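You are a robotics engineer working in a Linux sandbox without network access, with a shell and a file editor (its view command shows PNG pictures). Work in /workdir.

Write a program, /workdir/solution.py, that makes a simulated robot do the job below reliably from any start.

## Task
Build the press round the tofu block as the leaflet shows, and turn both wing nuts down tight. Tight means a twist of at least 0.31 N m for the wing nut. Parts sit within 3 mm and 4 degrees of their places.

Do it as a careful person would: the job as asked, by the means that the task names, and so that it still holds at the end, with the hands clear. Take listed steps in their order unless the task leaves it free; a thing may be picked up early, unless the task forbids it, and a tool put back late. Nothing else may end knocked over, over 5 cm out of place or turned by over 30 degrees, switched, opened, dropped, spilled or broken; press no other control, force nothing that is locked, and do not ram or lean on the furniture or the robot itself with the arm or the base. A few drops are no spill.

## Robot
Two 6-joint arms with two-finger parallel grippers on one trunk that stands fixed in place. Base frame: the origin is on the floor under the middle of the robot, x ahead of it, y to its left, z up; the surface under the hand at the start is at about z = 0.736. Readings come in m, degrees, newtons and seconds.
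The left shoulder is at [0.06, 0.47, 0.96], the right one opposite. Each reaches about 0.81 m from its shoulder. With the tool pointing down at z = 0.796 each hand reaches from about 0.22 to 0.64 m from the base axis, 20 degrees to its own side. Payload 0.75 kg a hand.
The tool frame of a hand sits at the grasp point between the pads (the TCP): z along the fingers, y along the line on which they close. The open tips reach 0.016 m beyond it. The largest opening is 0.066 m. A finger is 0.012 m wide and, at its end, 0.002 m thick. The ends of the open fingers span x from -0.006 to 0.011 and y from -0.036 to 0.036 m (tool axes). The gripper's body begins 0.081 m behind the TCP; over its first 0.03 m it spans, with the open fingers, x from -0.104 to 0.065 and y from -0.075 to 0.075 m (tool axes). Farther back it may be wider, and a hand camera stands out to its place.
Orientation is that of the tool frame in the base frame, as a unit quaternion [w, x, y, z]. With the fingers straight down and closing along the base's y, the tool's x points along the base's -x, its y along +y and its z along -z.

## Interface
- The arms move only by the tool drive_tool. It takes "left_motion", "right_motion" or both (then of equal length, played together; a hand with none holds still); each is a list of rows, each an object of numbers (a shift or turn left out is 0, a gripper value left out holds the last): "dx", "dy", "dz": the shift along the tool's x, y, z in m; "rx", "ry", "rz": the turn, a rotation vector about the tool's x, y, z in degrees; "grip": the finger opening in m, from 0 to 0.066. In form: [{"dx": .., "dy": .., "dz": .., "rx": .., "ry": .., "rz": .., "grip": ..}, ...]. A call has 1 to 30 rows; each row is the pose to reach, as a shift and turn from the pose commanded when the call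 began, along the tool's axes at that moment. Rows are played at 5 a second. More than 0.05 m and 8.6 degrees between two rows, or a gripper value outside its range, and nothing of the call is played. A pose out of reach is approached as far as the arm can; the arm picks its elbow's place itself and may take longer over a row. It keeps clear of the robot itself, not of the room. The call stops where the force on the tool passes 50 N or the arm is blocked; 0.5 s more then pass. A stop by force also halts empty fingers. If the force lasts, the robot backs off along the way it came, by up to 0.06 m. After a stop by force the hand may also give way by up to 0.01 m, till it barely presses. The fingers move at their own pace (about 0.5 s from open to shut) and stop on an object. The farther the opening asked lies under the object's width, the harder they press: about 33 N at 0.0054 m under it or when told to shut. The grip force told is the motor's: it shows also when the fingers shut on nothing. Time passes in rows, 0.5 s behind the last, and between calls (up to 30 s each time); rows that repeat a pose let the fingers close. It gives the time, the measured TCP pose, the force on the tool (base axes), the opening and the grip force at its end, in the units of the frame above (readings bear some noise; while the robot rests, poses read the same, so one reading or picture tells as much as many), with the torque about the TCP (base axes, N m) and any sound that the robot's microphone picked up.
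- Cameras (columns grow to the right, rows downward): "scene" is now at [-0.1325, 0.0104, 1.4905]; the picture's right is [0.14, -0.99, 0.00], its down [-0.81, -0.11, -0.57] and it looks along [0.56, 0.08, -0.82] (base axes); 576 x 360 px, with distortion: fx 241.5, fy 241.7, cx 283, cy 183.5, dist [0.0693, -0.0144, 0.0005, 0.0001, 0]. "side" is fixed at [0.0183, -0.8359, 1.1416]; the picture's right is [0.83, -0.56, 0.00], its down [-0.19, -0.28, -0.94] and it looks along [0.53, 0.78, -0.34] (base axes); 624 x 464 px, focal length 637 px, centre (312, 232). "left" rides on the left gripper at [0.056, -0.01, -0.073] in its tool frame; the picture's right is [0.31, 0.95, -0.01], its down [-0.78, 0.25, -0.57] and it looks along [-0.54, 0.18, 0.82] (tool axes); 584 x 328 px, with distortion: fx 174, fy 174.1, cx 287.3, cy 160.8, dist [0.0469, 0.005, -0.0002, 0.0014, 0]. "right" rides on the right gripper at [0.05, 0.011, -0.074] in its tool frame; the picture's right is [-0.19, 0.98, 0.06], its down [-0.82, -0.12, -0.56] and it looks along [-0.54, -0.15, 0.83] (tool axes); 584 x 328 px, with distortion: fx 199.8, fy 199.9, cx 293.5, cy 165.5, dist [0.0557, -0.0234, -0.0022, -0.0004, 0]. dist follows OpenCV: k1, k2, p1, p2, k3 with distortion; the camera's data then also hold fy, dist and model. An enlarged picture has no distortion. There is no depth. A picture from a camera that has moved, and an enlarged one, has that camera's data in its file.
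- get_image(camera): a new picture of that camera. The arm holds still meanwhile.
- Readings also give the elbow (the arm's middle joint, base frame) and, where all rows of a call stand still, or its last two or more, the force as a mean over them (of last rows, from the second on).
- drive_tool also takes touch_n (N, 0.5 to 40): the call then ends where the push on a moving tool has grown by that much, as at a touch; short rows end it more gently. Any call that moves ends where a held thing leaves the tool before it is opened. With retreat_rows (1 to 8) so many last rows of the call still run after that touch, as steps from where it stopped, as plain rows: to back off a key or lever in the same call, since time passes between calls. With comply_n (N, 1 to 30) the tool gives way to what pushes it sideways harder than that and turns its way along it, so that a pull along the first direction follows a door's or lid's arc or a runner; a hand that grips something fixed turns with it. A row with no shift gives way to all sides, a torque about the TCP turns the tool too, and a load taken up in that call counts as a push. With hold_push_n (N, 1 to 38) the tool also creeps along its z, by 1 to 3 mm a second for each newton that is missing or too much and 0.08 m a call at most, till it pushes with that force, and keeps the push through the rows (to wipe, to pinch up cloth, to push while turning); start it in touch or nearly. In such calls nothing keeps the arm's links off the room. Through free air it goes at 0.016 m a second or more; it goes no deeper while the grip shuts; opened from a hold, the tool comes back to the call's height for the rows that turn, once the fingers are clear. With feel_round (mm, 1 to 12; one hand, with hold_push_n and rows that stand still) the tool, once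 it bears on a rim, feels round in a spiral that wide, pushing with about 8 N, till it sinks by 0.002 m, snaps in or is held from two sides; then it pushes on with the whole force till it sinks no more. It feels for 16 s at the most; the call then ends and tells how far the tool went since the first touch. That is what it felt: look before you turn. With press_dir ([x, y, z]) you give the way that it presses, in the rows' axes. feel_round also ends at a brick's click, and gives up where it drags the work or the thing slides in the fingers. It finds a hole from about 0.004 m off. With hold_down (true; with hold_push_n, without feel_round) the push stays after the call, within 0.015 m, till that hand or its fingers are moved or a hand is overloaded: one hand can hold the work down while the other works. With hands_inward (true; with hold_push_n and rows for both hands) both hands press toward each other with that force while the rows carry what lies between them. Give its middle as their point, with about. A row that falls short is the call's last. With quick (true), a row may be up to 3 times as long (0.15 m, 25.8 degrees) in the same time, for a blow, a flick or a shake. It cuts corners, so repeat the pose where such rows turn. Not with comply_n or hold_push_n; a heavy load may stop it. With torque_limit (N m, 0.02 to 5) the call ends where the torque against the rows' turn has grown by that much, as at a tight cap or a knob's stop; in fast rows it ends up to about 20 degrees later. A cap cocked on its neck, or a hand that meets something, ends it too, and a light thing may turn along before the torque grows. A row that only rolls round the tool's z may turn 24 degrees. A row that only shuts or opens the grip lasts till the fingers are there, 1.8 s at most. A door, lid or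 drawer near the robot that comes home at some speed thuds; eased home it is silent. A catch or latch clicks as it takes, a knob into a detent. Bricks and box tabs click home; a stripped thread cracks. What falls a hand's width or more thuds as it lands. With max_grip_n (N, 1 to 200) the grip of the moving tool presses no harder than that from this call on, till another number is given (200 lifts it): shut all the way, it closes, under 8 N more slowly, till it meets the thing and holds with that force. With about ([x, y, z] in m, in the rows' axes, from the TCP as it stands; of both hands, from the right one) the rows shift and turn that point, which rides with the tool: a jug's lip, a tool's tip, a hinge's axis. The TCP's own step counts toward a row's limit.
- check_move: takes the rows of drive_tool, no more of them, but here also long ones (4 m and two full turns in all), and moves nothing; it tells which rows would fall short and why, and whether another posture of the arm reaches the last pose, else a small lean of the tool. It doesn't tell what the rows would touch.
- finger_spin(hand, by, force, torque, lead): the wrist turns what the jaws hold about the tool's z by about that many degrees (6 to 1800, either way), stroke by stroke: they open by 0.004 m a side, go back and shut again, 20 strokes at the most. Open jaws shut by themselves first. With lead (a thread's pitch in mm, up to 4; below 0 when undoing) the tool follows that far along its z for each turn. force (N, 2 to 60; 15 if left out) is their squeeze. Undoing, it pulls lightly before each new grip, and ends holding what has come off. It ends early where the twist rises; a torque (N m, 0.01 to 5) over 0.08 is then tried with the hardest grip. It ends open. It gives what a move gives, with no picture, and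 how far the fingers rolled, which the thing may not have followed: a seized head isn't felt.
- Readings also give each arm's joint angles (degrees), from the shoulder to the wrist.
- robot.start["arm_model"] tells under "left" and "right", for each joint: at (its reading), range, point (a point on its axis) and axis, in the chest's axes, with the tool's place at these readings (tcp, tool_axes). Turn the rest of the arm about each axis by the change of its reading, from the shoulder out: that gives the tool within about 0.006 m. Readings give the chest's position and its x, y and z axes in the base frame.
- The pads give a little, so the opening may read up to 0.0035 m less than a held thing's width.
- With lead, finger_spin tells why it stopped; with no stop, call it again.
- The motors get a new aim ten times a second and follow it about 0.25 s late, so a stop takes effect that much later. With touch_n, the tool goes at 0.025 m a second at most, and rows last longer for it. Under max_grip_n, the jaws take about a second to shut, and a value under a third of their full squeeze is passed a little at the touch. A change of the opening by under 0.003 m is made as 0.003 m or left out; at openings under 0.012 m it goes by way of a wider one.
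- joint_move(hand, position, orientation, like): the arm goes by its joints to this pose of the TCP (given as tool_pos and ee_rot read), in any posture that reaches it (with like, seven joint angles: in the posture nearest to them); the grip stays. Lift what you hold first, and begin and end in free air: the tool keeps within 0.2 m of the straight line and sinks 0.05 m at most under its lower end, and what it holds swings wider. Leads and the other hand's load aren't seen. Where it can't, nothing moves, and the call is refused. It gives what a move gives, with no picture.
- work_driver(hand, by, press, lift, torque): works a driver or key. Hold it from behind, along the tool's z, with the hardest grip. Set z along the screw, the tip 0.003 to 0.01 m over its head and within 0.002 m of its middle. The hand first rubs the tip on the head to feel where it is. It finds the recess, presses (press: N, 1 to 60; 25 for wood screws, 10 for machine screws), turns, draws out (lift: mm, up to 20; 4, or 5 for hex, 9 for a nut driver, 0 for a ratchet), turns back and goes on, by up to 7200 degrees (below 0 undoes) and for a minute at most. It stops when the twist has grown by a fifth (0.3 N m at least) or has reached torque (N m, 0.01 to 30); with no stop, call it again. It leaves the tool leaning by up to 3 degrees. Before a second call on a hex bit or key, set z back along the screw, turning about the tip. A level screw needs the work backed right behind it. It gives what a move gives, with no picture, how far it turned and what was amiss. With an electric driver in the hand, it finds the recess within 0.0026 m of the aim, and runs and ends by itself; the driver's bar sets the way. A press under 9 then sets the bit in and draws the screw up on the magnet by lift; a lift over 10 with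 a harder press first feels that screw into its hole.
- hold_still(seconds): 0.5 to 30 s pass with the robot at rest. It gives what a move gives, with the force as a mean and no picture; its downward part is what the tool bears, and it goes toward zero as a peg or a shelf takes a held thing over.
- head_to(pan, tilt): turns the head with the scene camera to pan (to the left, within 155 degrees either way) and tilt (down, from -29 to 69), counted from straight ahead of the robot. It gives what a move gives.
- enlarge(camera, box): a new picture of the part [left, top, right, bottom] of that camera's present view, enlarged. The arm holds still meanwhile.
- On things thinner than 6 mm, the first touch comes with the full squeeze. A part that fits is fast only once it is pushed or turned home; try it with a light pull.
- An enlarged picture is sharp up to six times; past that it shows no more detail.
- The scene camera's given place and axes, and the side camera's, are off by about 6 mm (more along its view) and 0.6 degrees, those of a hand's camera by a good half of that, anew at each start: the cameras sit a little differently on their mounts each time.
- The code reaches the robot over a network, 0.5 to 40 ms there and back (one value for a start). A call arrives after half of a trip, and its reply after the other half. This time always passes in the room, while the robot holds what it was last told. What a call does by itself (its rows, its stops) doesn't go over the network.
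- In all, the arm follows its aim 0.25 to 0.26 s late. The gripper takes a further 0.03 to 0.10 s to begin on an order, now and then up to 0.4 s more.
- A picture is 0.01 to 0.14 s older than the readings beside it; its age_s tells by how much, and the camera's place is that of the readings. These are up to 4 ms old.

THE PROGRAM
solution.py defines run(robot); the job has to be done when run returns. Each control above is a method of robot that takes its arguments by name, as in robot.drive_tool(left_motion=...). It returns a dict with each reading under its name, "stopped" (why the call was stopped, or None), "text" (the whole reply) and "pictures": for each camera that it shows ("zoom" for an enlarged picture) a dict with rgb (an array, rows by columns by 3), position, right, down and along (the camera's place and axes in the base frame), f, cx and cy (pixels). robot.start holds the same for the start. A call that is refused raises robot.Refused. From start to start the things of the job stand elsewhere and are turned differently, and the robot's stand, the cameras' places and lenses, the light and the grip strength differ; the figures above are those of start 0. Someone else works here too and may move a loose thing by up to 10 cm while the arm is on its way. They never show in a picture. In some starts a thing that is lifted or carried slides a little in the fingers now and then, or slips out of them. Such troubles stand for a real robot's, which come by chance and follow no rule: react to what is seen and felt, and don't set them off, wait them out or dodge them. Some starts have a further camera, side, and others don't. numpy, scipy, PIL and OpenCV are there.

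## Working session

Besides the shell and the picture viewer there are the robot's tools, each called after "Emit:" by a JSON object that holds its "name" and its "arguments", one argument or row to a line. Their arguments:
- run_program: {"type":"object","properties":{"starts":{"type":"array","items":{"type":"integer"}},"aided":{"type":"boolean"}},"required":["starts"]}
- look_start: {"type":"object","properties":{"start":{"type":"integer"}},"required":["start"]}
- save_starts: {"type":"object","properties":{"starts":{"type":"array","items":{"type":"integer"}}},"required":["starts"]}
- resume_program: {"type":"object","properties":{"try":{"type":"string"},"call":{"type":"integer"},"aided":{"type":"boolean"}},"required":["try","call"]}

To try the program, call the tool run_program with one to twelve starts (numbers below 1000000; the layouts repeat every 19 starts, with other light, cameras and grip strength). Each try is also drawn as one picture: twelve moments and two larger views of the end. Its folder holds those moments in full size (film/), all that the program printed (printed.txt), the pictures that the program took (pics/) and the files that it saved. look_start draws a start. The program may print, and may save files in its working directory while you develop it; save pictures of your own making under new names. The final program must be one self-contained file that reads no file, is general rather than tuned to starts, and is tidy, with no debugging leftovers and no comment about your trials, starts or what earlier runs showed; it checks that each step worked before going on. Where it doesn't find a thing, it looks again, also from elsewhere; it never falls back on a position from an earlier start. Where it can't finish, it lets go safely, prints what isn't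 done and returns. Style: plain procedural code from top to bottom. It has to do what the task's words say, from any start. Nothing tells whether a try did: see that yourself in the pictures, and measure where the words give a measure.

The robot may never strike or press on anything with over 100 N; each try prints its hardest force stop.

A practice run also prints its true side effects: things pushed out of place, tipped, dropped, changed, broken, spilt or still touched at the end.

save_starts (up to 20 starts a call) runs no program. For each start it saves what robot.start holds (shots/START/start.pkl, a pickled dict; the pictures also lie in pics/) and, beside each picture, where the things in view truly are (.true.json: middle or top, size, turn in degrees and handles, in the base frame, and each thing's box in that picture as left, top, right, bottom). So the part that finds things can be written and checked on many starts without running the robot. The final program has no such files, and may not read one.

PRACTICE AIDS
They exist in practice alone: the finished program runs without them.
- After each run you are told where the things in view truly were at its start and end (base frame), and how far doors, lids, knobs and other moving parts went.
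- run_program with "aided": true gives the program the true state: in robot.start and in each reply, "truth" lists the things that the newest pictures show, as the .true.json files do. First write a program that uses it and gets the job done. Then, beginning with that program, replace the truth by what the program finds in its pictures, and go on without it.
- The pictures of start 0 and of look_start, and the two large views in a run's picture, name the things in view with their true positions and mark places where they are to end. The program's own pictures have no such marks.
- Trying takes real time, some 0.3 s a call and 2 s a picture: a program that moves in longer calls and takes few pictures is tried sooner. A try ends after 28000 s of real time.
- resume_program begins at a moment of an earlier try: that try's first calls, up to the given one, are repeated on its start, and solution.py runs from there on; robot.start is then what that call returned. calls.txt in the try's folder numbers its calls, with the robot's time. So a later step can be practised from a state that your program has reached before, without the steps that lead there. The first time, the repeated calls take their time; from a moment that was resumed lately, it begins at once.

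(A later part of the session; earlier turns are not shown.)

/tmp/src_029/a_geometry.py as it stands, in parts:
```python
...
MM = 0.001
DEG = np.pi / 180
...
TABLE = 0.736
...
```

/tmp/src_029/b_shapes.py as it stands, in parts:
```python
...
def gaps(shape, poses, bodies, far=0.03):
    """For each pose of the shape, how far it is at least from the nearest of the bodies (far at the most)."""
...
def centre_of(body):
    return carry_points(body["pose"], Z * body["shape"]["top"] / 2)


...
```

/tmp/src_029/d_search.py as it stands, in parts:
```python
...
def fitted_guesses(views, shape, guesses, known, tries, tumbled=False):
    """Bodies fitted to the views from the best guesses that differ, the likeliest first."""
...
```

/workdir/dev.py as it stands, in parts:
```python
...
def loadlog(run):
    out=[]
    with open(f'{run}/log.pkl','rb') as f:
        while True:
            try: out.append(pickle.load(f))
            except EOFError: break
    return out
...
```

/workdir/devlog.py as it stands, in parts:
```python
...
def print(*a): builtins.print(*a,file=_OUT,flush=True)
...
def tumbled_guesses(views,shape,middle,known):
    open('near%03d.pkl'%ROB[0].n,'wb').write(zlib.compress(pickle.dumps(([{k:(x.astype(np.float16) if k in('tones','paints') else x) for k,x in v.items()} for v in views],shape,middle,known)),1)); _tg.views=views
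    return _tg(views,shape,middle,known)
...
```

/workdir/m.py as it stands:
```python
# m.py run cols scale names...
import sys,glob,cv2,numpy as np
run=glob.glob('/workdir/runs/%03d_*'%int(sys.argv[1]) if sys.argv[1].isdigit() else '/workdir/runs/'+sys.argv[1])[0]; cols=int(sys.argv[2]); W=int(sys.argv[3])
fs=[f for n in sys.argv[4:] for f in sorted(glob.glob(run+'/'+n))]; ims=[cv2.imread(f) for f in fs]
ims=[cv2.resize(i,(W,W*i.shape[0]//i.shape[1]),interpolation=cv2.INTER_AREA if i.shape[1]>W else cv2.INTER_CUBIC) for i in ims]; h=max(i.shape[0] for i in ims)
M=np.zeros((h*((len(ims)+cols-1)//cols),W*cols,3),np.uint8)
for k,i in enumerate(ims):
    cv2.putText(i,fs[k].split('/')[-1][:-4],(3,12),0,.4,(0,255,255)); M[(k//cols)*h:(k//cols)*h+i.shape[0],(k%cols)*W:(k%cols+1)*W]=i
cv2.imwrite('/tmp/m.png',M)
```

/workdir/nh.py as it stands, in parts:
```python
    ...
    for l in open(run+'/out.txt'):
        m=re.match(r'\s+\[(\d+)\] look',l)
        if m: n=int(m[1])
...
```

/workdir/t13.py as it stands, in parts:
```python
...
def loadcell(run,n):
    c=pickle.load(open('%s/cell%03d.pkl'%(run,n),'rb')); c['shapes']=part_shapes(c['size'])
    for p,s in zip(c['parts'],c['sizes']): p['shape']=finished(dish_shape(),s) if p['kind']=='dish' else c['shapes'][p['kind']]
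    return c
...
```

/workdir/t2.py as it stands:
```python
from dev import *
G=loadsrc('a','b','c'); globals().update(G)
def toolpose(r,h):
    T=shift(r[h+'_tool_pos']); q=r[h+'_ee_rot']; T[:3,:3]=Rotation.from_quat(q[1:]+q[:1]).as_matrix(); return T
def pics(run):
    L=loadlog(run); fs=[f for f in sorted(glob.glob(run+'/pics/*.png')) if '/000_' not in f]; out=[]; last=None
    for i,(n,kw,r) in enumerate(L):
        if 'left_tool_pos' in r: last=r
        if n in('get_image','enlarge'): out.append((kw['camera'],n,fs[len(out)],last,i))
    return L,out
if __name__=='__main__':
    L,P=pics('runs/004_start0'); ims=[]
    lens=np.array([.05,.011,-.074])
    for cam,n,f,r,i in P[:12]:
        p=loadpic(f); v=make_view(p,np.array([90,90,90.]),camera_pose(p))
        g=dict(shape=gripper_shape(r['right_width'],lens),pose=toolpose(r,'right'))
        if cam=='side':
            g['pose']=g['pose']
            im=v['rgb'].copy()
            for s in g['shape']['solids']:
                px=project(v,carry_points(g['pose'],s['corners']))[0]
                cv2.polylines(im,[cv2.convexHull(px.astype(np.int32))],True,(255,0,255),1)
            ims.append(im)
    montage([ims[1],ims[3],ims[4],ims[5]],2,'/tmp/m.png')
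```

```bash
cd /workdir && cat src/d_search.py
```

```text
# ---------------------------------------------------------------- searching for parts

NEAR, FAR, ASIDE = 0.24, 0.85, 0.6


def values_at(view, image, points):
    pixels = (project(view, points)[0] + 0.5).clip(0, np.array(image.shape[::-1]) - 1).astype(int)
    return image[pixels[..., 1], pixels[..., 0]]


def changed_pixels(view, earlier):
    """How surely each pixel has changed since an earlier view of the same camera."""
    scale = view["f"] / earlier["f"]
    zoom = np.c_[scale * np.eye(2), view["centre"] - scale * earlier["centre"]]
    before = cv2.warpAffine(earlier["tones"], zoom, view["valid"].shape[::-1])
    shared = before[..., 0] > 0.1
    if shared.sum() < 1000:
        return 0
    rest = view["tones"] - before * np.median(view["tones"][shared, 0] / before[shared, 0])
    rest = cv2.GaussianBlur(rest - np.median(rest[shared], 0), (0, 0), 1.5)
    return shared * ramp(np.linalg.norm(rest, axis=2) / (before[..., 0] + 0.3), 0.05, 0.12)


def colour_maps(view, shape, known):
    """Where the view shows the shape's paint though no known body explains it, and where it does so or may hide it."""
    paint = shape["paint"][0]
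    explained = covered_by(view, [body for body in known if body["shape"]["paint"][0] == paint])
    clear = view["valid"] & ~covered_by(view, view["hiding"])
    fresh = view["paints"][..., paint] * clear * (1 - explained * (1 - view.get("changed", 0)))
    return fresh, np.maximum(fresh, 0.55 * (covered_by(view, known) | ~clear))


def outline_of(shape):
    """Points just inside and just outside the shape's edges, and the faces that meet there."""
    bisector = shape["face1"] + shape["face2"]
    usable = np.flatnonzero(bisector.any(1) & (shape["paint"] == shape["paint"][0]) & (shape["trust"] == 1))
    some = np.random.default_rng(0).permutation(usable)[:140]
    step = np.clip(shape["span"] / 8, 2 * MM, 4 * MM)
    edge = shape["core"][some] + shape["radius"][some, None] * bisector[some]
    return dict(inner=edge - 0.5 * step * bisector[some], outer=edge + 0.8 * step * bisector[some], step=step,
                face1=shape["face1"][some], face2=shape["face2"][some])


def outline_scores(view, fresh, possible, outline, poses):
    """How well the outline suits the colours in the view, for each of these poses."""
    axes = poses[:, :3, :3]
    inside, outside = (outline[name] @ axes.swapaxes(1, 2) + poses[:, None, :3, 3] for name in ("inner", "outer"))
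    sight = (inside - view["pose"][:3, 3]) @ axes
    rim = (sight * outline["face1"]).sum(2) * (sight * outline["face2"]).sum(2) < 0
    suits = values_at(view, possible, inside) * (1 - 0.7 * values_at(view, fresh, outside))
    return (suits * rim).sum(1) / (rim.sum(1) + 1)


def lying_poses(shape, states):
    """Poses from rows of: x and y of the shape's middle, its height over the table, its turn, pitch and roll."""
    poses = np.tile(np.eye(4), (len(states), 1, 1))
    poses[:, :3, :3] = Rotation.from_euler("ZYX", states[:, 3:]).as_matrix()
    poses = poses @ shift(-Z * shape["top"] / 2)
    poses[:, :3, 3] += np.c_[states[:, :2], TABLE + states[:, 2].clip(0) - lowest(shape, poses)]
    return poses


def level_guesses(view, shape, height, roll, known):
    """Scores and poses in which the shape, so high over the table and rolled so, would suit the view."""
    outline, (fresh, possible) = outline_of(shape), colour_maps(view, shape, known)
    step = outline["step"]
    places = np.mgrid[NEAR:FAR:step, -ASIDE:ASIDE:step, 0:1].reshape(3, -1).T
    yaws = np.arange(0, 2 * np.pi if roll else np.pi, step / shape["span"])
    rests = lying_poses(shape, np.array([(0, 0, height, yaw, 0, roll) for yaw in yaws]))
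    middle = carry_points(rests[0], outline["inner"].mean(0))
    places = places[values_at(view, cv2.dilate(fresh, np.ones((15, 15), np.uint8)), places + middle * Z) > 0.4]
    guesses = []
    for rest in rests:
        cover = values_at(view, possible, places[:, None] + carry_points(rest, outline["inner"][:14])).mean(1)
        best = np.argsort(-cover)[:min(400, (cover > 0.45).sum())]
        poses = np.tile(rest, (len(best), 1, 1))
        poses[:, :3, 3] += places[best]
        scores = outline_scores(view, fresh, possible, outline, poses)
        guesses += [(scores[i], poses[i]) for i in np.argsort(-scores)[:12] if scores[i] > 0.35]
    return guesses


def tumbled_guesses(views, shape, middle, known):
    """Scores and poses of any slant near that point, improved by random steps till they suit all the views."""
    random, outline = np.random.default_rng(0), outline_of(shape)
    maps = [colour_maps(view, shape, known) for view in views]
    up = views[0]["pose"][:3, 3] - middle
    places = (random.normal(middle, 0.25 * shape["span"], (6000, 3)) * [1, 1, 0]
              + np.outer(0.1 * random.random(6000) ** 3, up / up[2]))
    states = np.c_[places, random.uniform(0, 2 * np.pi, 6000), np.zeros(6000),
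                   random.choice([0, 90, 90, 125, 180], 6000) * DEG].reshape(100, 60, 6)
    scale = np.r_[1, 1, 1, 1 / shape["span"], 1 / shape["span"], 1 / shape["top"]]
    for spread in np.geomspace(1.5, 0.2, 30) * outline["step"]:
        poses = lying_poses(shape, states.reshape(-1, 6))
        scores = np.mean([outline_scores(view, fresh, (fresh + possible) / 2, outline, poses)
                          for view, (fresh, possible) in zip(views, maps)], 0).reshape(100, -1)
        best = states[np.arange(100), scores.argmax(1)]
        states = best[:, None] + random.normal(0, spread * scale, (100, 10, 6)) * (np.arange(10) > 0)[:, None]
    return list(zip(scores.max(1), lying_poses(shape, best)))


def same_place(pose, other, radius):
    turned = np.sqrt(max(0, 1 - (pose[:3, 0] @ other[:3, 0]) ** 2)) + length(pose[:3, 2] - other[:3, 2])
    return length(pose[:3, 3] - other[:3, 3]) + turned * radius < 0.1 * radius + 9 * MM


def fitted_guesses(views, shape, guesses, known, tries, tumbled=False):
    """Bodies fitted to the views from the best guesses that differ, the likeliest first."""
    spread = np.r_[3, 3, 3 * tumbled, np.r_[tumbled / shape["top"], np.r_[tumbled, 1] / shape["span"]] * 4] * MM
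    tried, found = [], []
    for score, pose in sorted(guesses, key=lambda guess: -guess[0]):
        if len(tried) < tries and not any(same_place(pose, other, shape["span"]) for other in tried):
            tried.append(pose)
            body = dict(shape=shape, pose=pose)
            fit(views, [body], [freedom([body], centre_of(body), spread, pose[:3, :3])], known)
            body["merit"] = 0.75 * body["match"] + 0.25 * score
            found.append(body)
    return sorted(found, key=lambda body: -body["merit"])


def search(views, shape, height, known, tries):
    """The bodies of this shape that the views seem to show standing so high over the table, the likeliest first."""
    guesses = [guess for view in views for guess in level_guesses(view, shape, height, 0, known)]
    return fitted_guesses(views, shape, guesses, known, tries)
```

```bash
cd /workdir && python m.py 030_start6 2 700 'near491_*.jpg' && sed -n 190,262p runs/030_start6/out.txt | cut -c1-130
```

```text
PLAN wide end 1.1 right at [-47.   0.  26.] tilt 0 lean 0 w12 o38 
  [251] look wide end m 0.96/137 views 0.93 0.90 hand [ 0.  -0.1  0.2 -0.  -0.   0.1] moved [0.1 0.  0.  0.  0.  0. ]
      centre [-0.1 -0.9 -0.1 -0.4  0.2  0.1] 1.0
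      sink 2.5 [-0.4 -0.6  3.4 -0.2  0.1 -0.1]
      sink 0.3 [-0.1 -0.2  1.1 -0.2 -0.   0.2]
      centre [-0.1 -0.2  1.1 -0.2 -0.   0.2] 0.2
   pick miss [ 0.1  0.2 -1.1  0.2  0.  -0.2] opening 11.2 of 11.947762990327245
  [260] look wide end m 0.98/139 views 0.95 0.90 hand [ 0.1 -0.3  0.4  0.   0.1  0.2] moved [-0.7 -0.1  0.6 -0.  -0.5 -0.4]
   aim (-67, 0, 22, 90) 0.0
  [263] look wide end m 0.95/158 views 0.92 0.97 hand [ 0.2  0.2 -0.2  0.   0.   0. ] moved [ 0.1  0.1  0.4 -0.1  0.2  0.1]
      centre [ 1.5  0.3  0.5  0.3 -0.1 -0.1] 1.7
  [266] look wide end m 0.93/157 views 0.94 0.97 hand [ 0.1 -0.1  0.1  0.   0.  -0. ] moved [ 0.1 -0.   0.1 -0.1 -0.8  0.1]
      centre [-1.1 -1.1 -0.8 -0.3  0.1  0.2] 1.9
      centre [-1.   0.3 -0.5  0.   0.1  0. ] 1.1
      centre [-0.1 -0.3 -0.4 -0.1 -0.1  0.1] 0.4
      sink 20.2 [-1.1 -0.2 18.5 -0.2  0.2 -0. ]
      sink 17.7 [-0.8  0.5 16.1 -0.3  0.3  0. ]
      sink 15.4 [-1.7 -0.7 12.1 -0.8  0.7  0.1]
      sink 11.6 [-1.4 -0.4 12.1 -0.7  0.6  0.1]
      sink 9.4 [-0.  -0.7 11.  -0.9  0.3  0.1]
      sink 7.2 [ 0.9 -1.   8.8 -0.9  0.6 -0.2]
      sink 5.0 [ 0.8 -0.7  8.7 -0.7  0.6  0. ]
      rub [ 0.8 -0.5  8.7 -0.6  0.6 -0. ]
      centre [-0.7 -0.4 -0.3 -0.6  0.9  0.1] 1.6
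      centre [ 0.   0.5 -0.4 -0.4  0.7  0.1] 0.5
      sink 9.7 [ 0.1  0.3  9.5 -0.4  0.6  0.2]
      sink 7.5 [-0.4  0.1  8.5 -0.5  0.7  0.2]
      sink 5.3 [-0.3  0.3  8.4 -0.4  0.7  0.2]
      rub [-0.1  0.5  8.5 -0.5  0.6  0.2]
      centre [ 0.1 -1.1 -1.4 -0.9  0.6  0.2] 2.0
      centre [ 0.   0.3 -1.2 -0.5  0.6  0. ] 0.4
      sink 8.7 [-0.1  0.3  8.4 -0.6  0.7  0. ]
      sink 6.5 [-0.1  0.4  8.4 -0.6  0.7  0. ]
      sink 4.3 [ 0.2  0.7  8.4 -0.5  0.6  0. ]
      rub [ 0.3  0.8  8.4 -0.5  0.6  0. ]
      centre [ 0.5  0.6  1.5 -0.4  0.5  0. ] 0.3
      sink 11.2 [ 0.  -0.1 10.4 -0.7  0.7 -0. ]
      sink 9.0 [-0.4 -1.   8.4 -1.   1.  -0. ]
      sink 6.8 [-0.2 -0.8  8.4 -1.1  1.  -0. ]
      sink 4.6 [0.7 1.  8.6 0.  0.1 0.1]
      rub [-0.8 -0.7  8.7 -0.3  0.4  0.1]
      centre [-1.3 -1.6 -0.4 -0.5  0.2  0. ] 2.5
      centre [ 0.2 -0.1 -1.2  0.  -0.3  0. ] 0.4
      sink 7.5 [-0.5  0.3  8.6  0.1 -0.1 -0.1]
      sink 5.3 [-0.5  0.3  8.6  0.1 -0.1 -0.1]
      rub [ 0.8  0.2  8.6  0.2  0.  -0.1]
      centre [ 0.2 -0.3 -0.3  0.1  0.5  0.1] 0.5
      sink 9.0 [-0.5 -1.2  8.3 -0.2  0.8  0.1]
      sink 6.8 [ 0.  -0.7  8.3 -0.1  0.7  0.1]
      sink 4.6 [0.8 0.4 8.4 0.2 0.4 0.1]
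      rub [-0.3  0.5  8.4  0.3  0.4  0.1]
      centre [ 0.6 -0.2  1.5  0.6  0.1  0.1] 0.5
      sink 10.6 [-1.4 -1.1  7.9  0.   0.6  0.1]
      sink 7.4 [ 0.6 -0.7  6.6  0.2  0.1  0.1]
      sink 5.2 [-0.6 -0.7  3.2  0.   0.5 -0. ]
      centre [-0.7  0.6  3.2  0.   0.5  0. ] 1.2
      sink 1.4 [-0.8  0.8  2.8  0.   0.5  0. ]
      sink -0.8 [-0.7  0.8  2.8 -0.1  0.5  0. ]
      rub [-0.6  0.8  2.8 -0.1  0.5  0. ]
      centre [-0.4 -0.5  0.7 -0.4  0.3  0. ] 1.0
      centre [ 0.3  0.2  0.7 -0.2  0.1 -0. ] 0.3
      sink 4.3 [-0.6  0.   3.1 -0.3  0.4 -0.1]
      sink 2.1 [-0.6  0.   3.1 -0.4  0.4  0.1]
      sink -0.1 [-0.2  0.5  3.  -0.4  0.3  0.1]
      rub [-0.2  0.5  3.  -0.5  0.3 -0.1]
      centre [ 0.1  0.5  1.5 -0.3  0.2  0.2] 0.3
      sink 5.2 [-0.7 -0.1  4.1 -0.6  0.4  0.2]
      sink 3.0 [-1.2 -0.4  2.7 -0.7  0.5  0.2]
      sink 0.8 [-1.1 -0.3  2.8 -0.7  0.5  0.2]
      sink -1.4 [-0.8  0.   2.7 -0.6  0.4  0.2]
      rub [-0.8  0.1  2.7 -0.6  0.4  0.2]
      centre [-0.8 -0.2  1.  -0.6  0.4  0.2] 1.4
      centre [ 0.1  0.9  1.  -0.3  0.1  0.2] 0.6
```

View /tmp/m.png

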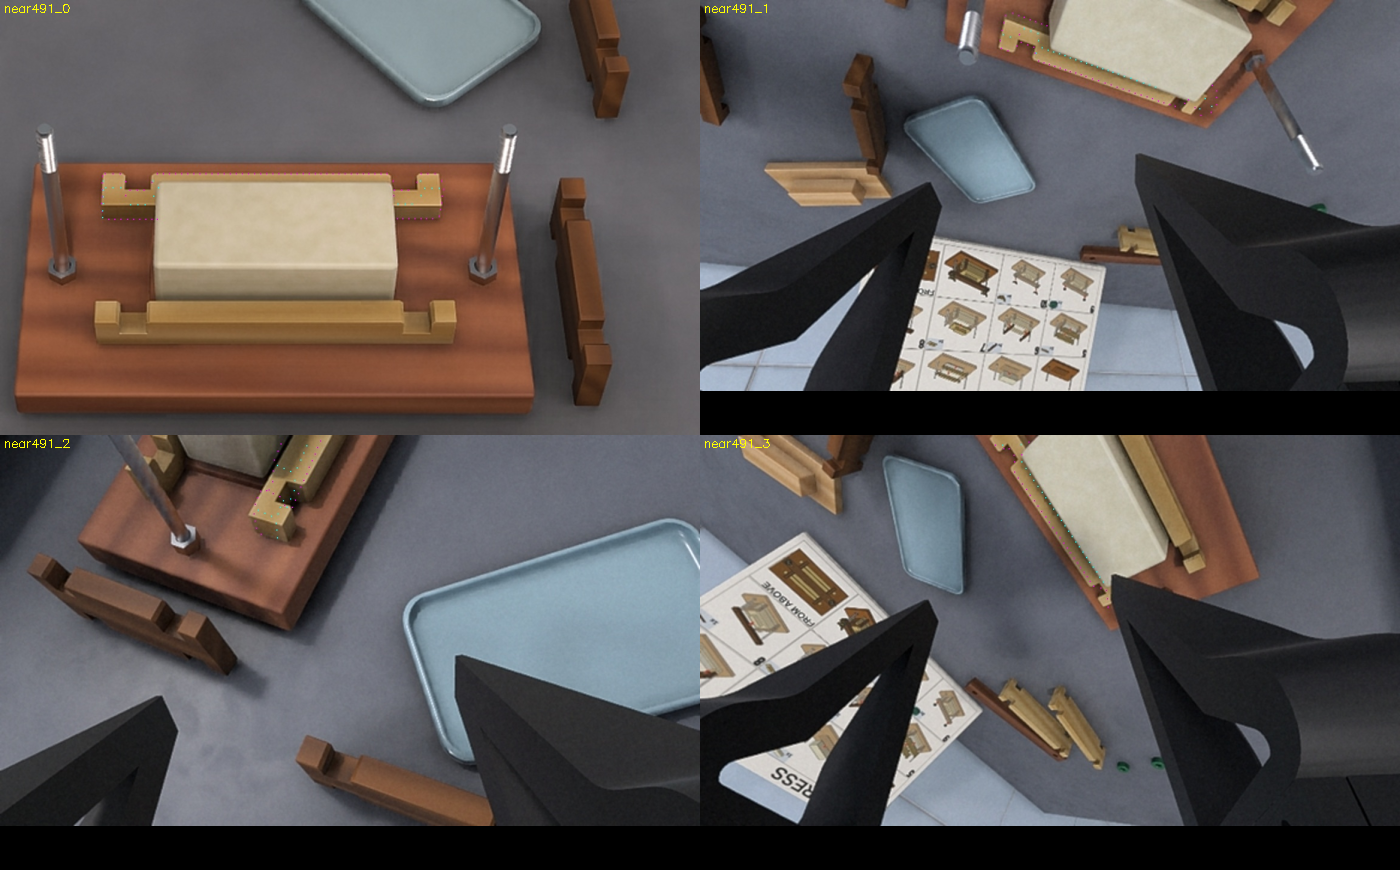

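```bash
cd /workdir && cat tr.py; grep -n "INSPECT" runs/030_start6/out.txt | sed -n 3,7p | cut -c1-200; for r in runs/030_start* runs/028_start*; do echo $r $(awk '/^PLAN/{k=$2$3; n[++i]=k; c[i]=0} /rub/{c[i]++} END{for(j=1;j<=i;j++) if(c[j]) printf "%s:%d ", n[j], c[j]}' $r/out.txt); done
```

```text
# tr.py run_start name... : offsets of things in the base frame over time (printed at changes)
import sys,numpy as np
from dev import loadlog
L=loadlog('runs/'+sys.argv[1])
for name in sys.argv[2:]:
    last=None; print(name,end=': '); W=[]
    for n,kw,r in L:
        T=r.get('truth') or []; b=[t for t in T if t['name']=='press base']; t=[t for t in T if name in t['name']]
        if not(b and t and r['pictures']): continue
        b=b[0]; t=t[0]; a=np.radians(b['yaw']); d=(np.array(t['centre'])-b['centre'])*1e3; d=np.array([d[0]*np.cos(a)+d[1]*np.sin(a),-d[0]*np.sin(a)+d[1]*np.cos(a),(t['foot_top_z'][0]-b['foot_top_z'][0])*1e3])
        if np.abs(d[:2]).max()>8: continue
        W=(W+[d])[-3:]; m=np.median(W,0)
        if last is None or np.abs(m-last).max()>.9: print('%d(%.0f %.0f %.0f)'%(r['n'],*m),end=' '); last=m
    print()
108:  INSPECT t 0.92 [ 0.4 -0.6  0.2] ns 0.89 [0.7 0.5 0.4]
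141:  INSPECT t 0.90 [ 0.3 -0.5  0.2] ns 0.89 [0.8 0.5 0.4] ns 1.00 [-0.3 -0.5  0. ]
161:  INSPECT t 0.92 [ 0.3 -0.6 -0.1] ns 0.89 [1.5 0.8 1.1] ns 1.00 [-0.3 -0.5  0. ]
189:  INSPECT t 0.91 [ 0.2 -0.6  0.1] ns 0.84 [ 0.3 -0.3  0.1] ns 1.00 [-0.3 -0.5  0. ]
410:  INSPECT t 0.97 [-0.5 -0.6 -0.2] ns 1.00 [ 0.9 -0.7  0.2]
runs/030_start0 narrowend:1 narrowend:4 bar1.0:4 collar0.5:5
runs/030_start1 wideside:1 wideside:2 narrowend:1 bar0.1:2 collar0.1:1
runs/030_start23 wideside:1
runs/030_start57 wideside:1 wideside:2 bar1.0:1 collar0.0:2
runs/030_start58 wideside:1 collar0.1:1
runs/030_start59 narrowend:9 bar0.1:3
runs/030_start6 wideend:22
runs/030_start60 wideside:1 bar0.0:1 collar0.5:3
runs/030_start61 wideend:4
runs/030_start62 wideend:1 wideside:2 bar0.0:2 collar0.0:1 collar0.5:1
runs/030_start64
runs/030_start65 narrowend:1 collar0.4:1
runs/028_start19 bar1.9:2 collar0.5:16
runs/028_start20 bar2.7:3
runs/028_start21 collar0.4:2
runs/028_start22 collar0.5:11
runs/028_start24 bar0.0:2 collar0.5:1
runs/028_start27
runs/028_start38 wideend:2 collar0.6:1
runs/028_start39 narrowside:1 wideend:1 wideside:3 narrowend:2 collar0.6:2
runs/028_start40 wideend:1
runs/028_start43 wideside:1 narrowend:1 narrowend:1 bar0.1:2
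runs/028_start45 wideend:1 narrowend:1 collar0.5:1
runs/028_start46 bar0.2:4
```

```bash
cd /workdir && ls runs/030_start6/pics | awk -F_ '$1>=240 && $1<=270' | tr '\n' ' '; python m.py 030_start6 2 800 'look266_*.jpg' 'pics/24[5-8]_zoom.png'; cat > /tmp/q.py <<'E'
import numpy as np
from dev import loadlog
L=loadlog('runs/030_start6')
for n,kw,r in L:
    if 240<r['n']<480 and r['pictures'] and r.get('truth'):
        print(r['n'],[(t['name'][:8],t['centre'],t['yaw']) for t in r['truth'] if t['name'] in('press base','narrow side board')])
E
PYTHONPATH=$PYTHONPATH:/workdir python /tmp/q.py | head -14 | cut -c1-200
```

```text
245_right.json 245_right.png 246_zoom.json 246_zoom.png 251_right.json 251_right.png 252_zoom.json 252_zoom.png 255_zoom.json 255_zoom.png 257_right.json 257_right.png 258_zoom.json 258_zoom.png 263_right.json 263_right.png 264_zoom.json 264_zoom.png 244 [('press ba', [0.351, -0.035, 0.813], -91.0), ('narrow s', [0.386, -0.036, 0.776], 89.0), ('narrow s', [0.315, -0.035, 0.776], -91.0)]
245 [('press ba', [0.351, -0.035, 0.813], -91.0), ('narrow s', [0.386, -0.036, 0.776], 89.0), ('narrow s', [0.315, -0.035, 0.776], -91.0)]
247 [('press ba', [0.351, -0.035, 0.813], -91.0), ('narrow s', [0.386, -0.036, 0.776], 89.0), ('narrow s', [0.315, -0.035, 0.776], -91.0)]
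248 [('press ba', [0.351, -0.035, 0.813], -91.0), ('narrow s', [0.386, -0.036, 0.776], 89.0), ('narrow s', [0.315, -0.035, 0.776], -91.0)]
250 [('press ba', [0.351, -0.035, 0.813], -91.0), ('narrow s', [0.386, -0.036, 0.776], 89.0), ('narrow s', [0.315, -0.035, 0.776], -91.0)]
251 [('press ba', [0.351, -0.035, 0.813], -91.0), ('narrow s', [0.386, -0.036, 0.776], 89.0), ('narrow s', [0.315, -0.035, 0.776], -91.0)]
259 [('press ba', [0.351, -0.035, 0.813], -91.0), ('narrow s', [0.386, -0.036, 0.776], 89.0), ('narrow s', [0.315, -0.035, 0.776], -91.0)]
260 [('press ba', [0.351, -0.035, 0.813], -91.0), ('narrow s', [0.386, -0.036, 0.776], 89.0), ('narrow s', [0.315, -0.035, 0.776], -91.0)]
262 [('press ba', [0.351, -0.035, 0.813], -91.0), ('narrow s', [0.386, -0.036, 0.776], 89.0), ('narrow s', [0.315, -0.035, 0.776], -91.0)]
263 [('press ba', [0.351, -0.035, 0.813], -91.0), ('narrow s', [0.386, -0.036, 0.776], 89.0), ('narrow s', [0.315, -0.035, 0.776], -91.0)]
265 [('press ba', [0.351, -0.035, 0.813], -91.0), ('narrow s', [0.386, -0.036, 0.776], 89.0), ('narrow s', [0.315, -0.035, 0.776], -91.0)]
266 [('press ba', [0.351, -0.035, 0.813], -91.0), ('narrow s', [0.386, -0.036, 0.776], 89.0), ('narrow s', [0.315, -0.035, 0.776], -91.0)]
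369 [('press ba', [0.351, -0.035, 0.813], -91.0), ('narrow s', [0.392, -0.037, 0.772], 88.0), ('narrow s', [0.315, -0.036, 0.776], -91.0)]
370 [('press ba', [0.351, -0.035, 0.813], -91.0), ('narrow s', [0.392, -0.037, 0.772], 88.0), ('narrow s', [0.315, -0.036, 0.776], -91.0)]
```

View /tmp/m.png

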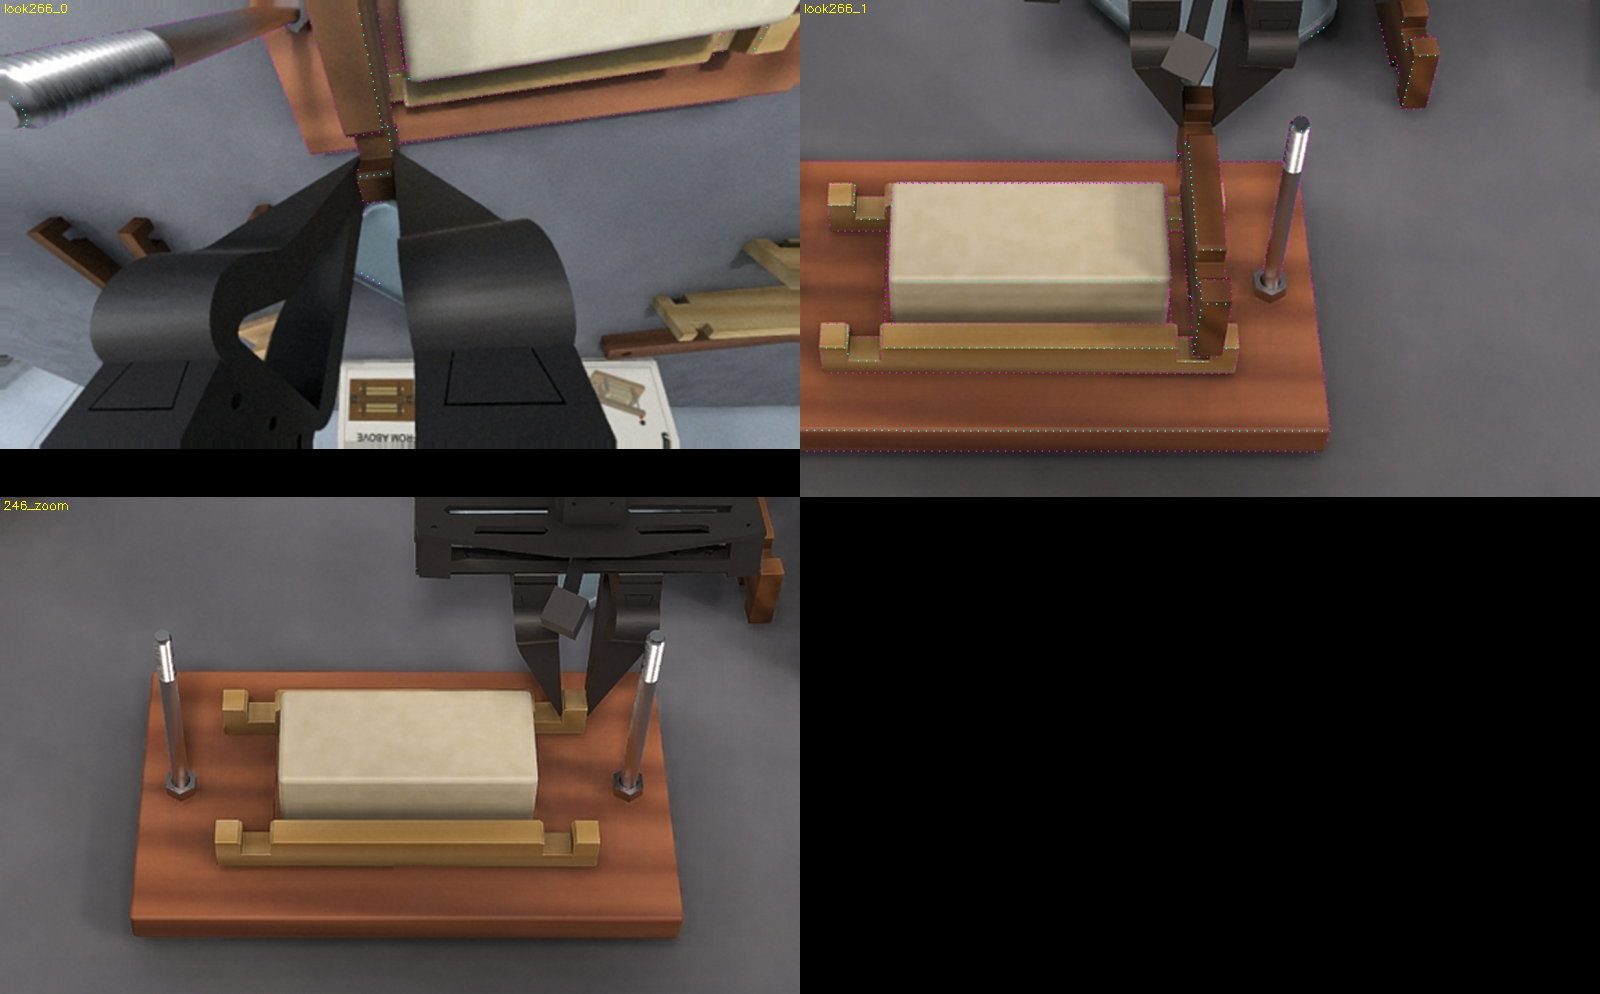

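```bash
cd /workdir && sed -n 262,372p runs/030_start6/out.txt | grep look | cut -c1-160; for r in 030_start59:narrow.end 028_start19:collar.0.5 028_start22:collar.0.5 030_start61:wide.end; do echo == $r; awk -v k="${r#*:}" '/^PLAN/{on=($0~k)} on&&/rub|look|PLAN/' runs/${r%:*}/out.txt | sed 's/views.*hand/hand/' | cut -c1-130 | grep -B1 -A1 "rub" | head -22; done
```

```text
  [370] look wide end m 0.92/151 views 0.93 0.93 hand [-0.1  0.   0.  -0.  -0.  -0. ] moved [-0.4  0.1  0.3 -0.3 -0.1  0.1]
  [375] look wide end m 0.96/159 views 0.86 0.96 hand [-0.  0.  0. -0.  0.  0.] moved [-0.2  0.1  0.1  0.   0.5  0. ]
  [443] look wide end m 0.94/155 views 0.88 0.96 hand [-0. -0.  0.  0. -0.  0.] moved [-0.4  0.2  0.6 -0.2  0.4 -0. ]
== 030_start59:narrow.end
  [547] look narrow end m 0.35/27 hand [ 0. -0.  0. -0.  0. -0.] moved [-0.4 -0.1 -1.2  0.1  1.4  0.1]
      rub [ 1.6  0.   3.6 -0.6  0.3  0. ]
      rub [ 1.   0.1  3.7 -0.9  0.6  0.3]
      rub [ 0.8 -0.2  3.7 -0.5  0.5 -0.1]
      rub [ 1.2  0.6  3.3 -0.6  0.4  0.1]
      rub [ 2.   0.6  2.9 -0.8  0.1  0.3]
      rub [ 0.1  0.4  3.2 -1.   0.5  0.3]
      rub [ 0.9  1.5  2.4 -0.8  0.1  0.4]
      rub [ 1.2 -0.1  2.1 -1.1 -0.   0.2]
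  [618] look narrow end m 0.81/59 hand [-0.1 -0.   0.1  0.   0.   0. ] moved [ 0.   0.2 -0.8  0.2  0.1  0.2]
--
  [621] look narrow end m 0.42/27 hand [ 0.1 -0.  -0.  -0.  -0.  -0. ] moved [-3.1 -0.4 -0.8  0.9 -0.5  0.9]
      rub [ 1.2  0.2  2.6 -0.5  0.2  0.1]
  [644] look narrow end m 0.82/52 hand [-0.3 -0.4 -0.   0.  -0.1 -0.1] moved [-0.7 -1.  -1.1  0.   0.5  0.5]
== 028_start19:collar.0.5
  [297] look collar m 0.93/159 hand [ 0. -0. -0.  0. -0. -0.] moved [-0.3  0.3  0.3  0.6  0.4  0. ]
      rub [-0.4  0.3 21.1  0.   0.1 -0.1]
      rub [-0.2 -0.  19.1  0.   0.1 -0. ]
      rub [-0.5  0.1 13.1  0.6 -0.1 -0.1]
      rub [-0.9 -0.  11.   0.5  0.   0.4]
      rub [-0.1 -0.7 10.8  0.3 -0.1  0.4]
      rub [ 0.3 -1.  15.2 -0.2 -0.1  0.1]
      rub [ 0.  -1.3 19.8 -0.5 -0.2  0.1]
      rub [ 0.3 -0.8 23.8 -0.5 -0.7 -0.3]
  [332] look collar m 0.92/162 hand [-0.  0.  0. -0. -0.  0.] moved [-0.1  0.1  0.   0.2 -0.1  0.1]
  [338] look collar m 0.94/159 hand [-0.  0. -0.  0. -0. -0.] moved [ 0.1 -0.   0.   0.1  0.1  0. ]
      rub [ 0.5 -0.9 25.6 -0.6 -0.6  0.1]
      rub [-0.3  2.1 27.   0.3 -0.1  0.4]
      rub [-0.   1.1 19.4  0.2 -0.1  0.5]
      rub [-1.1 -0.4 19.6  0.1 -0.3  0. ]
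      rub [ 0.6 -0.3 21.  -0.2 -0.6  0.6]
      rub [ 0.1  0.8 19.9  0.2 -0.2  0.7]
      rub [-0.2  0.3 20.2  0.1 -0.3  0.5]
      rub [-0.1 -0.2 21.6  0.1 -0.8  0. ]
  [384] look collar m 0.93/161 hand [0. 0. 0. 0. 0. 0.] moved [ 0.  -0.1 -0.   0.1  0.1  0.2]
== 028_start22:collar.0.5
  [308] look collar m 0.91/155 hand [ 0.2  0.  -0.  -0.  -0.   0. ] moved [ 0.2 -0.2 -0.2 -0.6 -0.2 -0. ]
      rub [ 0.8 -0.9 23.8 -0.4 -0.9  0.1]
      rub [ 0.3 -0.9 27.  -0.3 -0.7  0.1]
      rub [ 0.5 -1.5 32.4 -1.1 -0.6  0.6]
      rub [ 0.1 -1.3 30.7 -0.7 -0.9 -0.1]
      rub [-0.  -0.6 34.9  0.1 -0.2  0.4]
      rub [ 0.1 -1.2 33.8 -0.1 -0.4  0.3]
      rub [ 1.1 -2.  36.3 -0.9 -0.9  0.3]
      rub [ 0.5 -1.5 41.2 -0.2 -0.5  0.3]
  [370] look collar m 0.94/156 hand [ 0.1 -0.1 -0.  -0.  -0.   0. ] moved [ 0.  -0.1  0.   0.3 -0.   0. ]
  [376] look collar m 0.93/160 hand [ 0. -0.  0. -0.  0.  0.] moved [-0.1  0.1  0.1  0.2  0.   0. ]
      rub [-0.2 -0.  15.3  0.7  0.5  0.5]
      rub [-0.2 -0.6  5.7 -0.1  0.   0.3]
      rub [-0.1  0.3 -0.1  0.6  0.2  0.4]
  [397] look collar m 0.94/133 hand [ 0.  -0.6 -0.4 -0.  -0.   0.1] moved [-0.5  0.4  1.   0.1 -0.2 -0.1]
== 030_start61:wide.end
  [400] look wide end m 0.67/49 hand [ 0.   0.1 -0.1  0.   0.  -0. ] moved [-6.5  1.4  7.  -2.   8.1 -2.1]
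      rub [ 0.8  0.1 14.3  0.6 -0.1 -0. ]
      rub [-0.  -0.2 14.8  0.6  0.1 -0.1]
      rub [-0.8 -0.9  6.8  0.3  0.4 -0.1]
      rub [ 0.3  0.8  2.4  0.6 -0.1 -0.3]
  [436] look wide end m 0.85/83 hand [ 0.  -0.1 -0.  -0.   0.  -0. ] moved [ 0.1 -0.1 -0.3 -0.1 -0.2 -0. ]
```

```bash
cd /workdir && cat > /tmp/q.py <<'E'
from t13 import *
import re
from dev import loadlog
for run in sorted(glob.glob('runs/030_start*')+glob.glob('runs/028_start[34]?')):
    txt=open(run+'/out.txt').read(); i=txt.find('PLAN wide end'); 
    if i<0: continue
    ins=re.findall(r'INSPECT.*',txt[:i])[-1]; n=int(re.findall(r'\[(\d+)\] look',txt[i:])[0])
    v=[np.array(x.split(),float) for x in re.findall(r'\[([^\]]*)\]',ins)][1:3]
    ck=[int(x) for x in re.findall(r'checkpoint (\d+)',txt[:i])][-1]; c=pickle.load(open('%s/cell%03d.pkl'%(run,ck),'rb'))
    sg=[np.sign(p['pose'][0,3]-c['base']['pose'][0,3]) for p in c['built'][1:3]]
    T=[r['truth'] for _,_,r in loadlog(run) if r['n']==n][0]; ns=sorted([t['centre'][0] for t in T if t['name']=='narrow side board']); b=[t['centre'][0] for t in T if t['name']=='press base']
    j=txt.find('PLAN wide side'); far=int(sg[1]>0)
    print(run[5:],'own far %.1f near %.1f yaw %.1f'%(v[far][0],-v[1-far][0],v[0][2]-v[1][2]),'true sum %.1f'%((ns[-1]-ns[0]-70*c['size'])*1e3) if len(ns)==2 else '', 'rubs',txt[i:j].count('rub'),'adj',txt[:i].count('ADJUST narrow'))
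E
PYTHONPATH=$PYTHONPATH:/workdir python /tmp/q.py | head -24 | cut -c1-200; grep -n "SIDE_Y\|END_X" src/b_shapes.py | head
```

```text
028_start38 own far 0.3 near -0.1 yaw 0.7 true sum -0.1 rubs 2 adj 1
028_start39 own far 0.5 near 0.2 yaw -0.2 true sum 1.3 rubs 1 adj 1
028_start40 own far 0.7 near 0.0 yaw 0.6 true sum 0.8 rubs 1 adj 0
028_start43 own far -0.5 near 0.1 yaw 0.3 true sum 0.2 rubs 0 adj 0
028_start45 own far 0.3 near -0.8 yaw 0.4 true sum -0.5 rubs 1 adj 0
028_start46 own far 0.3 near 0.1 yaw -0.4 true sum 0.0 rubs 0 adj 1
030_start0 own far 0.1 near 0.0 yaw 0.2 true sum 0.8 rubs 0 adj 0
030_start1 own far 0.5 near 0.0 yaw -0.1 true sum 1.4 rubs 0 adj 1
030_start23 own far 0.2 near 0.2 yaw 0.1 true sum 0.3 rubs 0 adj 0
030_start57 own far -0.6 near 0.3 yaw -0.1 true sum -0.1 rubs 0 adj 1
030_start58 own far -0.3 near 0.2 yaw 0.3 true sum -0.4 rubs 0 adj 1
030_start59 own far 0.9 near 0.1 yaw -0.4 true sum 0.7 rubs 0 adj 1
030_start6 own far 0.3 near 0.3 yaw 0.1 true sum 1.3 rubs 22 adj 2
030_start60 own far -0.5 near -0.4 yaw -0.3 true sum -1.0 rubs 0 adj 0
030_start61 own far -0.6 near 0.1 yaw 0.4 true sum 0.1 rubs 4 adj 3
030_start62 own far 0.0 near 0.1 yaw -0.1 true sum 0.2 rubs 1 adj 0
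030_start64 own far -0.3 near -0.5 yaw 0.0 true sum -0.5 rubs 0 adj 1
030_start65 own far 0.5 near 0.4 yaw -0.1 true sum 1.1 rubs 0 adj 0
8:SIDE_Y, END_X, BOARD, NOTCH_WIDTH, NOTCH_DEPTH = 35, 67, 12, 13.5, 10.3
150:    shapes["narrow side"] = board_shape(END_X, 20, False, True)
151:    shapes["wide end"] = board_shape(SIDE_Y, 40, True, True)
152:    shapes["wide side"] = board_shape(END_X, 40, True, True)
153:    shapes["narrow end"] = board_shape(SIDE_Y, 20, True, False)
```

```bash
cd /workdir && cat sim.py | head -12; cat ed.py; cat > /tmp/q.py <<'E'
from t13 import *
import zlib
def eul(P): return (Rotation.from_matrix(P[:3,:3]).as_euler('ZYX')/DEG).round()
for f in sys.argv[1:]:
    views,shape,middle,known=pickle.loads(zlib.decompress(open(f,'rb').read()))
    for v in views:
        for k in('tones','paints'): v[k]=v[k].astype(np.float32)
    t=time.time(); g=sorted(tumbled_guesses(views,shape,middle,known),key=lambda g:-g[0]); print(f,middle,time.time()-t)
    for s,P in g[:5]: print('  g %.2f'%s,((centre_of(dict(shape=shape,pose=P))-Z*TABLE)/MM).round(),eul(P))
    for p in fitted_guesses(views,shape,g,known,8,True)[:5]: print('  f %.2f %.2f/%d'%(p['merit'],p['match'],p['seen']),((centre_of(p)-Z*TABLE)/MM).round(),eul(p['pose']),gaps(shape,[p['pose']],known)[0]/MM)
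E
PYTHONPATH=$PYTHONPATH:/workdir python /tmp/q.py runs/030_start6/near491.pkl runs/030_start6/near535.pkl runs/030_start6/near547.pkl| head -40 | cut -c1-200
```

```text
from t2 import *
import time,sys
globals().update(loadsrc())
np.set_printoptions(suppress=True, linewidth=200, precision=2)
def fake(s):
    st=pickle.load(open(f'shots/{s}/start.pkl','rb')); T=json.load(open(f'shots/{s}/pics/000_scene.true.json'))['things']
    for c in('left','right','side'):
        f=f'shots/{s}/pics/000_{c}.true.json'
        if os.path.exists(f): T+=[t for t in json.load(open(f))['things'] if t['centre'] not in [u['centre'] for u in T]]
    SC=np.mean([t['size'][0]/n for t in T for k,n in(('press base',.244),('wide side board',.170),('wide end board',.106),('pressing plate',.119)) if t['name']==k]); z=T[0]['foot_top_z'][0]
    cell=dict(arms=[new_arm(st,h) for h in SIDES],built=[],parts=[dict(kind=NAME[t['name']],pose=level_pose([t['centre'][0],t['centre'][1],TABLE+(0.004 if 'tofu' in t['name'] else 0)],t['yaw']*DEG)) for t in T])
    for a in cell['arms']: a['error'][2]=TABLE-z
def sub(f,a,b,n=1):
    import glob
    f=glob.glob('/workdir/src/'+f+'*')[0] if len(f)==1 else f
    s=open(f).read(); assert a in s,(f,a); assert n==0 or s.count(a)==1,(f,a,s.count(a)); open(f,'w').write(s.replace(a,b))
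def func(f,name,new):
    import glob,re
    f=glob.glob('/workdir/src/'+f+'*')[0] if len(f)==1 else f
    s=open(f).read(); m=re.search(r'^def %s\(.*?\n(?=\n\n|\n?\Z)'%name,s,re.S|re.M); assert m,(f,name)
    open(f,'w').write(s[:m.start()]+new.strip('\n')+'\n'+s[m.end():] if new else s[:m.start()]+s[m.end()+2:])
runs/030_start6/near491.pkl [ 0.4  -0.07  0.74] 2.236814022064209
  g 0.37 [380. -26.  36.] [ 83.   7. 157.]
  g 0.37 [372. -26.  45.] [-85.   6.  -6.]
  g 0.37 [398. -32.  15.] [ 90.   2. 144.]
  g 0.37 [379. -25.  33.] [-94.  -4.  58.]
  g 0.37 [390. -36.  16.] [-86.   5. 107.]
  f 0.76 0.89/179 [400. -27.  15.] [ 90.  -0. 128.] -16.428694128990173
  f 0.68 0.79/187 [389. -24.  20.] [ 92.  -3. -11.] -17.981091514229774
  f 0.68 0.78/148 [385. -36.  21.] [-88.   4.  98.] -14.740917831659317
  f 0.67 0.77/247 [375. -26.  37.] [-87.   5. -16.] -3.3800769597291946
  f 0.65 0.74/212 [379. -25.  32.] [-92.  -3.  90.] -0.054972246289253235
runs/030_start6/near535.pkl [ 0.4  -0.07  0.74] 2.19647216796875
  g 0.37 [394. -37.  18.] [ 91.  -1. 144.]
  g 0.37 [379. -25.  33.] [-94.  -4.  58.]
  g 0.37 [370. -26.  47.] [-85.   8.  -6.]
  g 0.37 [390. -36.  16.] [-86.   5. 107.]
  g 0.37 [375. -39.  41.] [-96.  -9. 126.]
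  f 0.75 0.87/311 [395. -25.  23.] [ 90.   0. 130.] -9.936227463185787
  f 0.70 0.81/176 [393. -36.  20.] [ 92.  -4. 148.] -19.015787169337273
  f 0.69 0.80/139 [387. -36.  20.] [-88.   4. 114.] -16.851404681801796
  f 0.65 0.75/203 [379. -25.  32.] [-92.  -3.  87.] -0.7307082414627075
  f 0.65 0.74/208 [384. -25.  27.] [ -91.   -3. -174.] -8.916663005948067
runs/030_start6/near547.pkl [0.4  0.01 0.74] 2.278365135192871
  g 0.38 [386. -26.  28.] [-88.   2.   3.]
  g 0.38 [395. -25.  13.] [-88.   2.  -2.]
  g 0.37 [363. -22.  61.] [ 96.  -8. -38.]
  g 0.37 [375. -25.  37.] [-93.  -7.  91.]
  g 0.37 [394. -17.  20.] [ 87.   0. 144.]
  f 0.71 0.82/216 [382. -25.  27.] [-90.  -0. -20.] -7.014106959104538
  f 0.66 0.76/284 [381. -25.  34.] [-90.  -5.  97.] -2.444187179207802
  f 0.65 0.74/222 [383. -25.  26.] [-88.   3. -16.] -11.455725878477097
  f 0.65 0.74/283 [381. -24.  34.] [ 89.  10. 143.] -14.355238527059555
  f 0.62 0.70/176 [392. -24.  16.] [-90.  -0.   5.] -16.947651281952858
```

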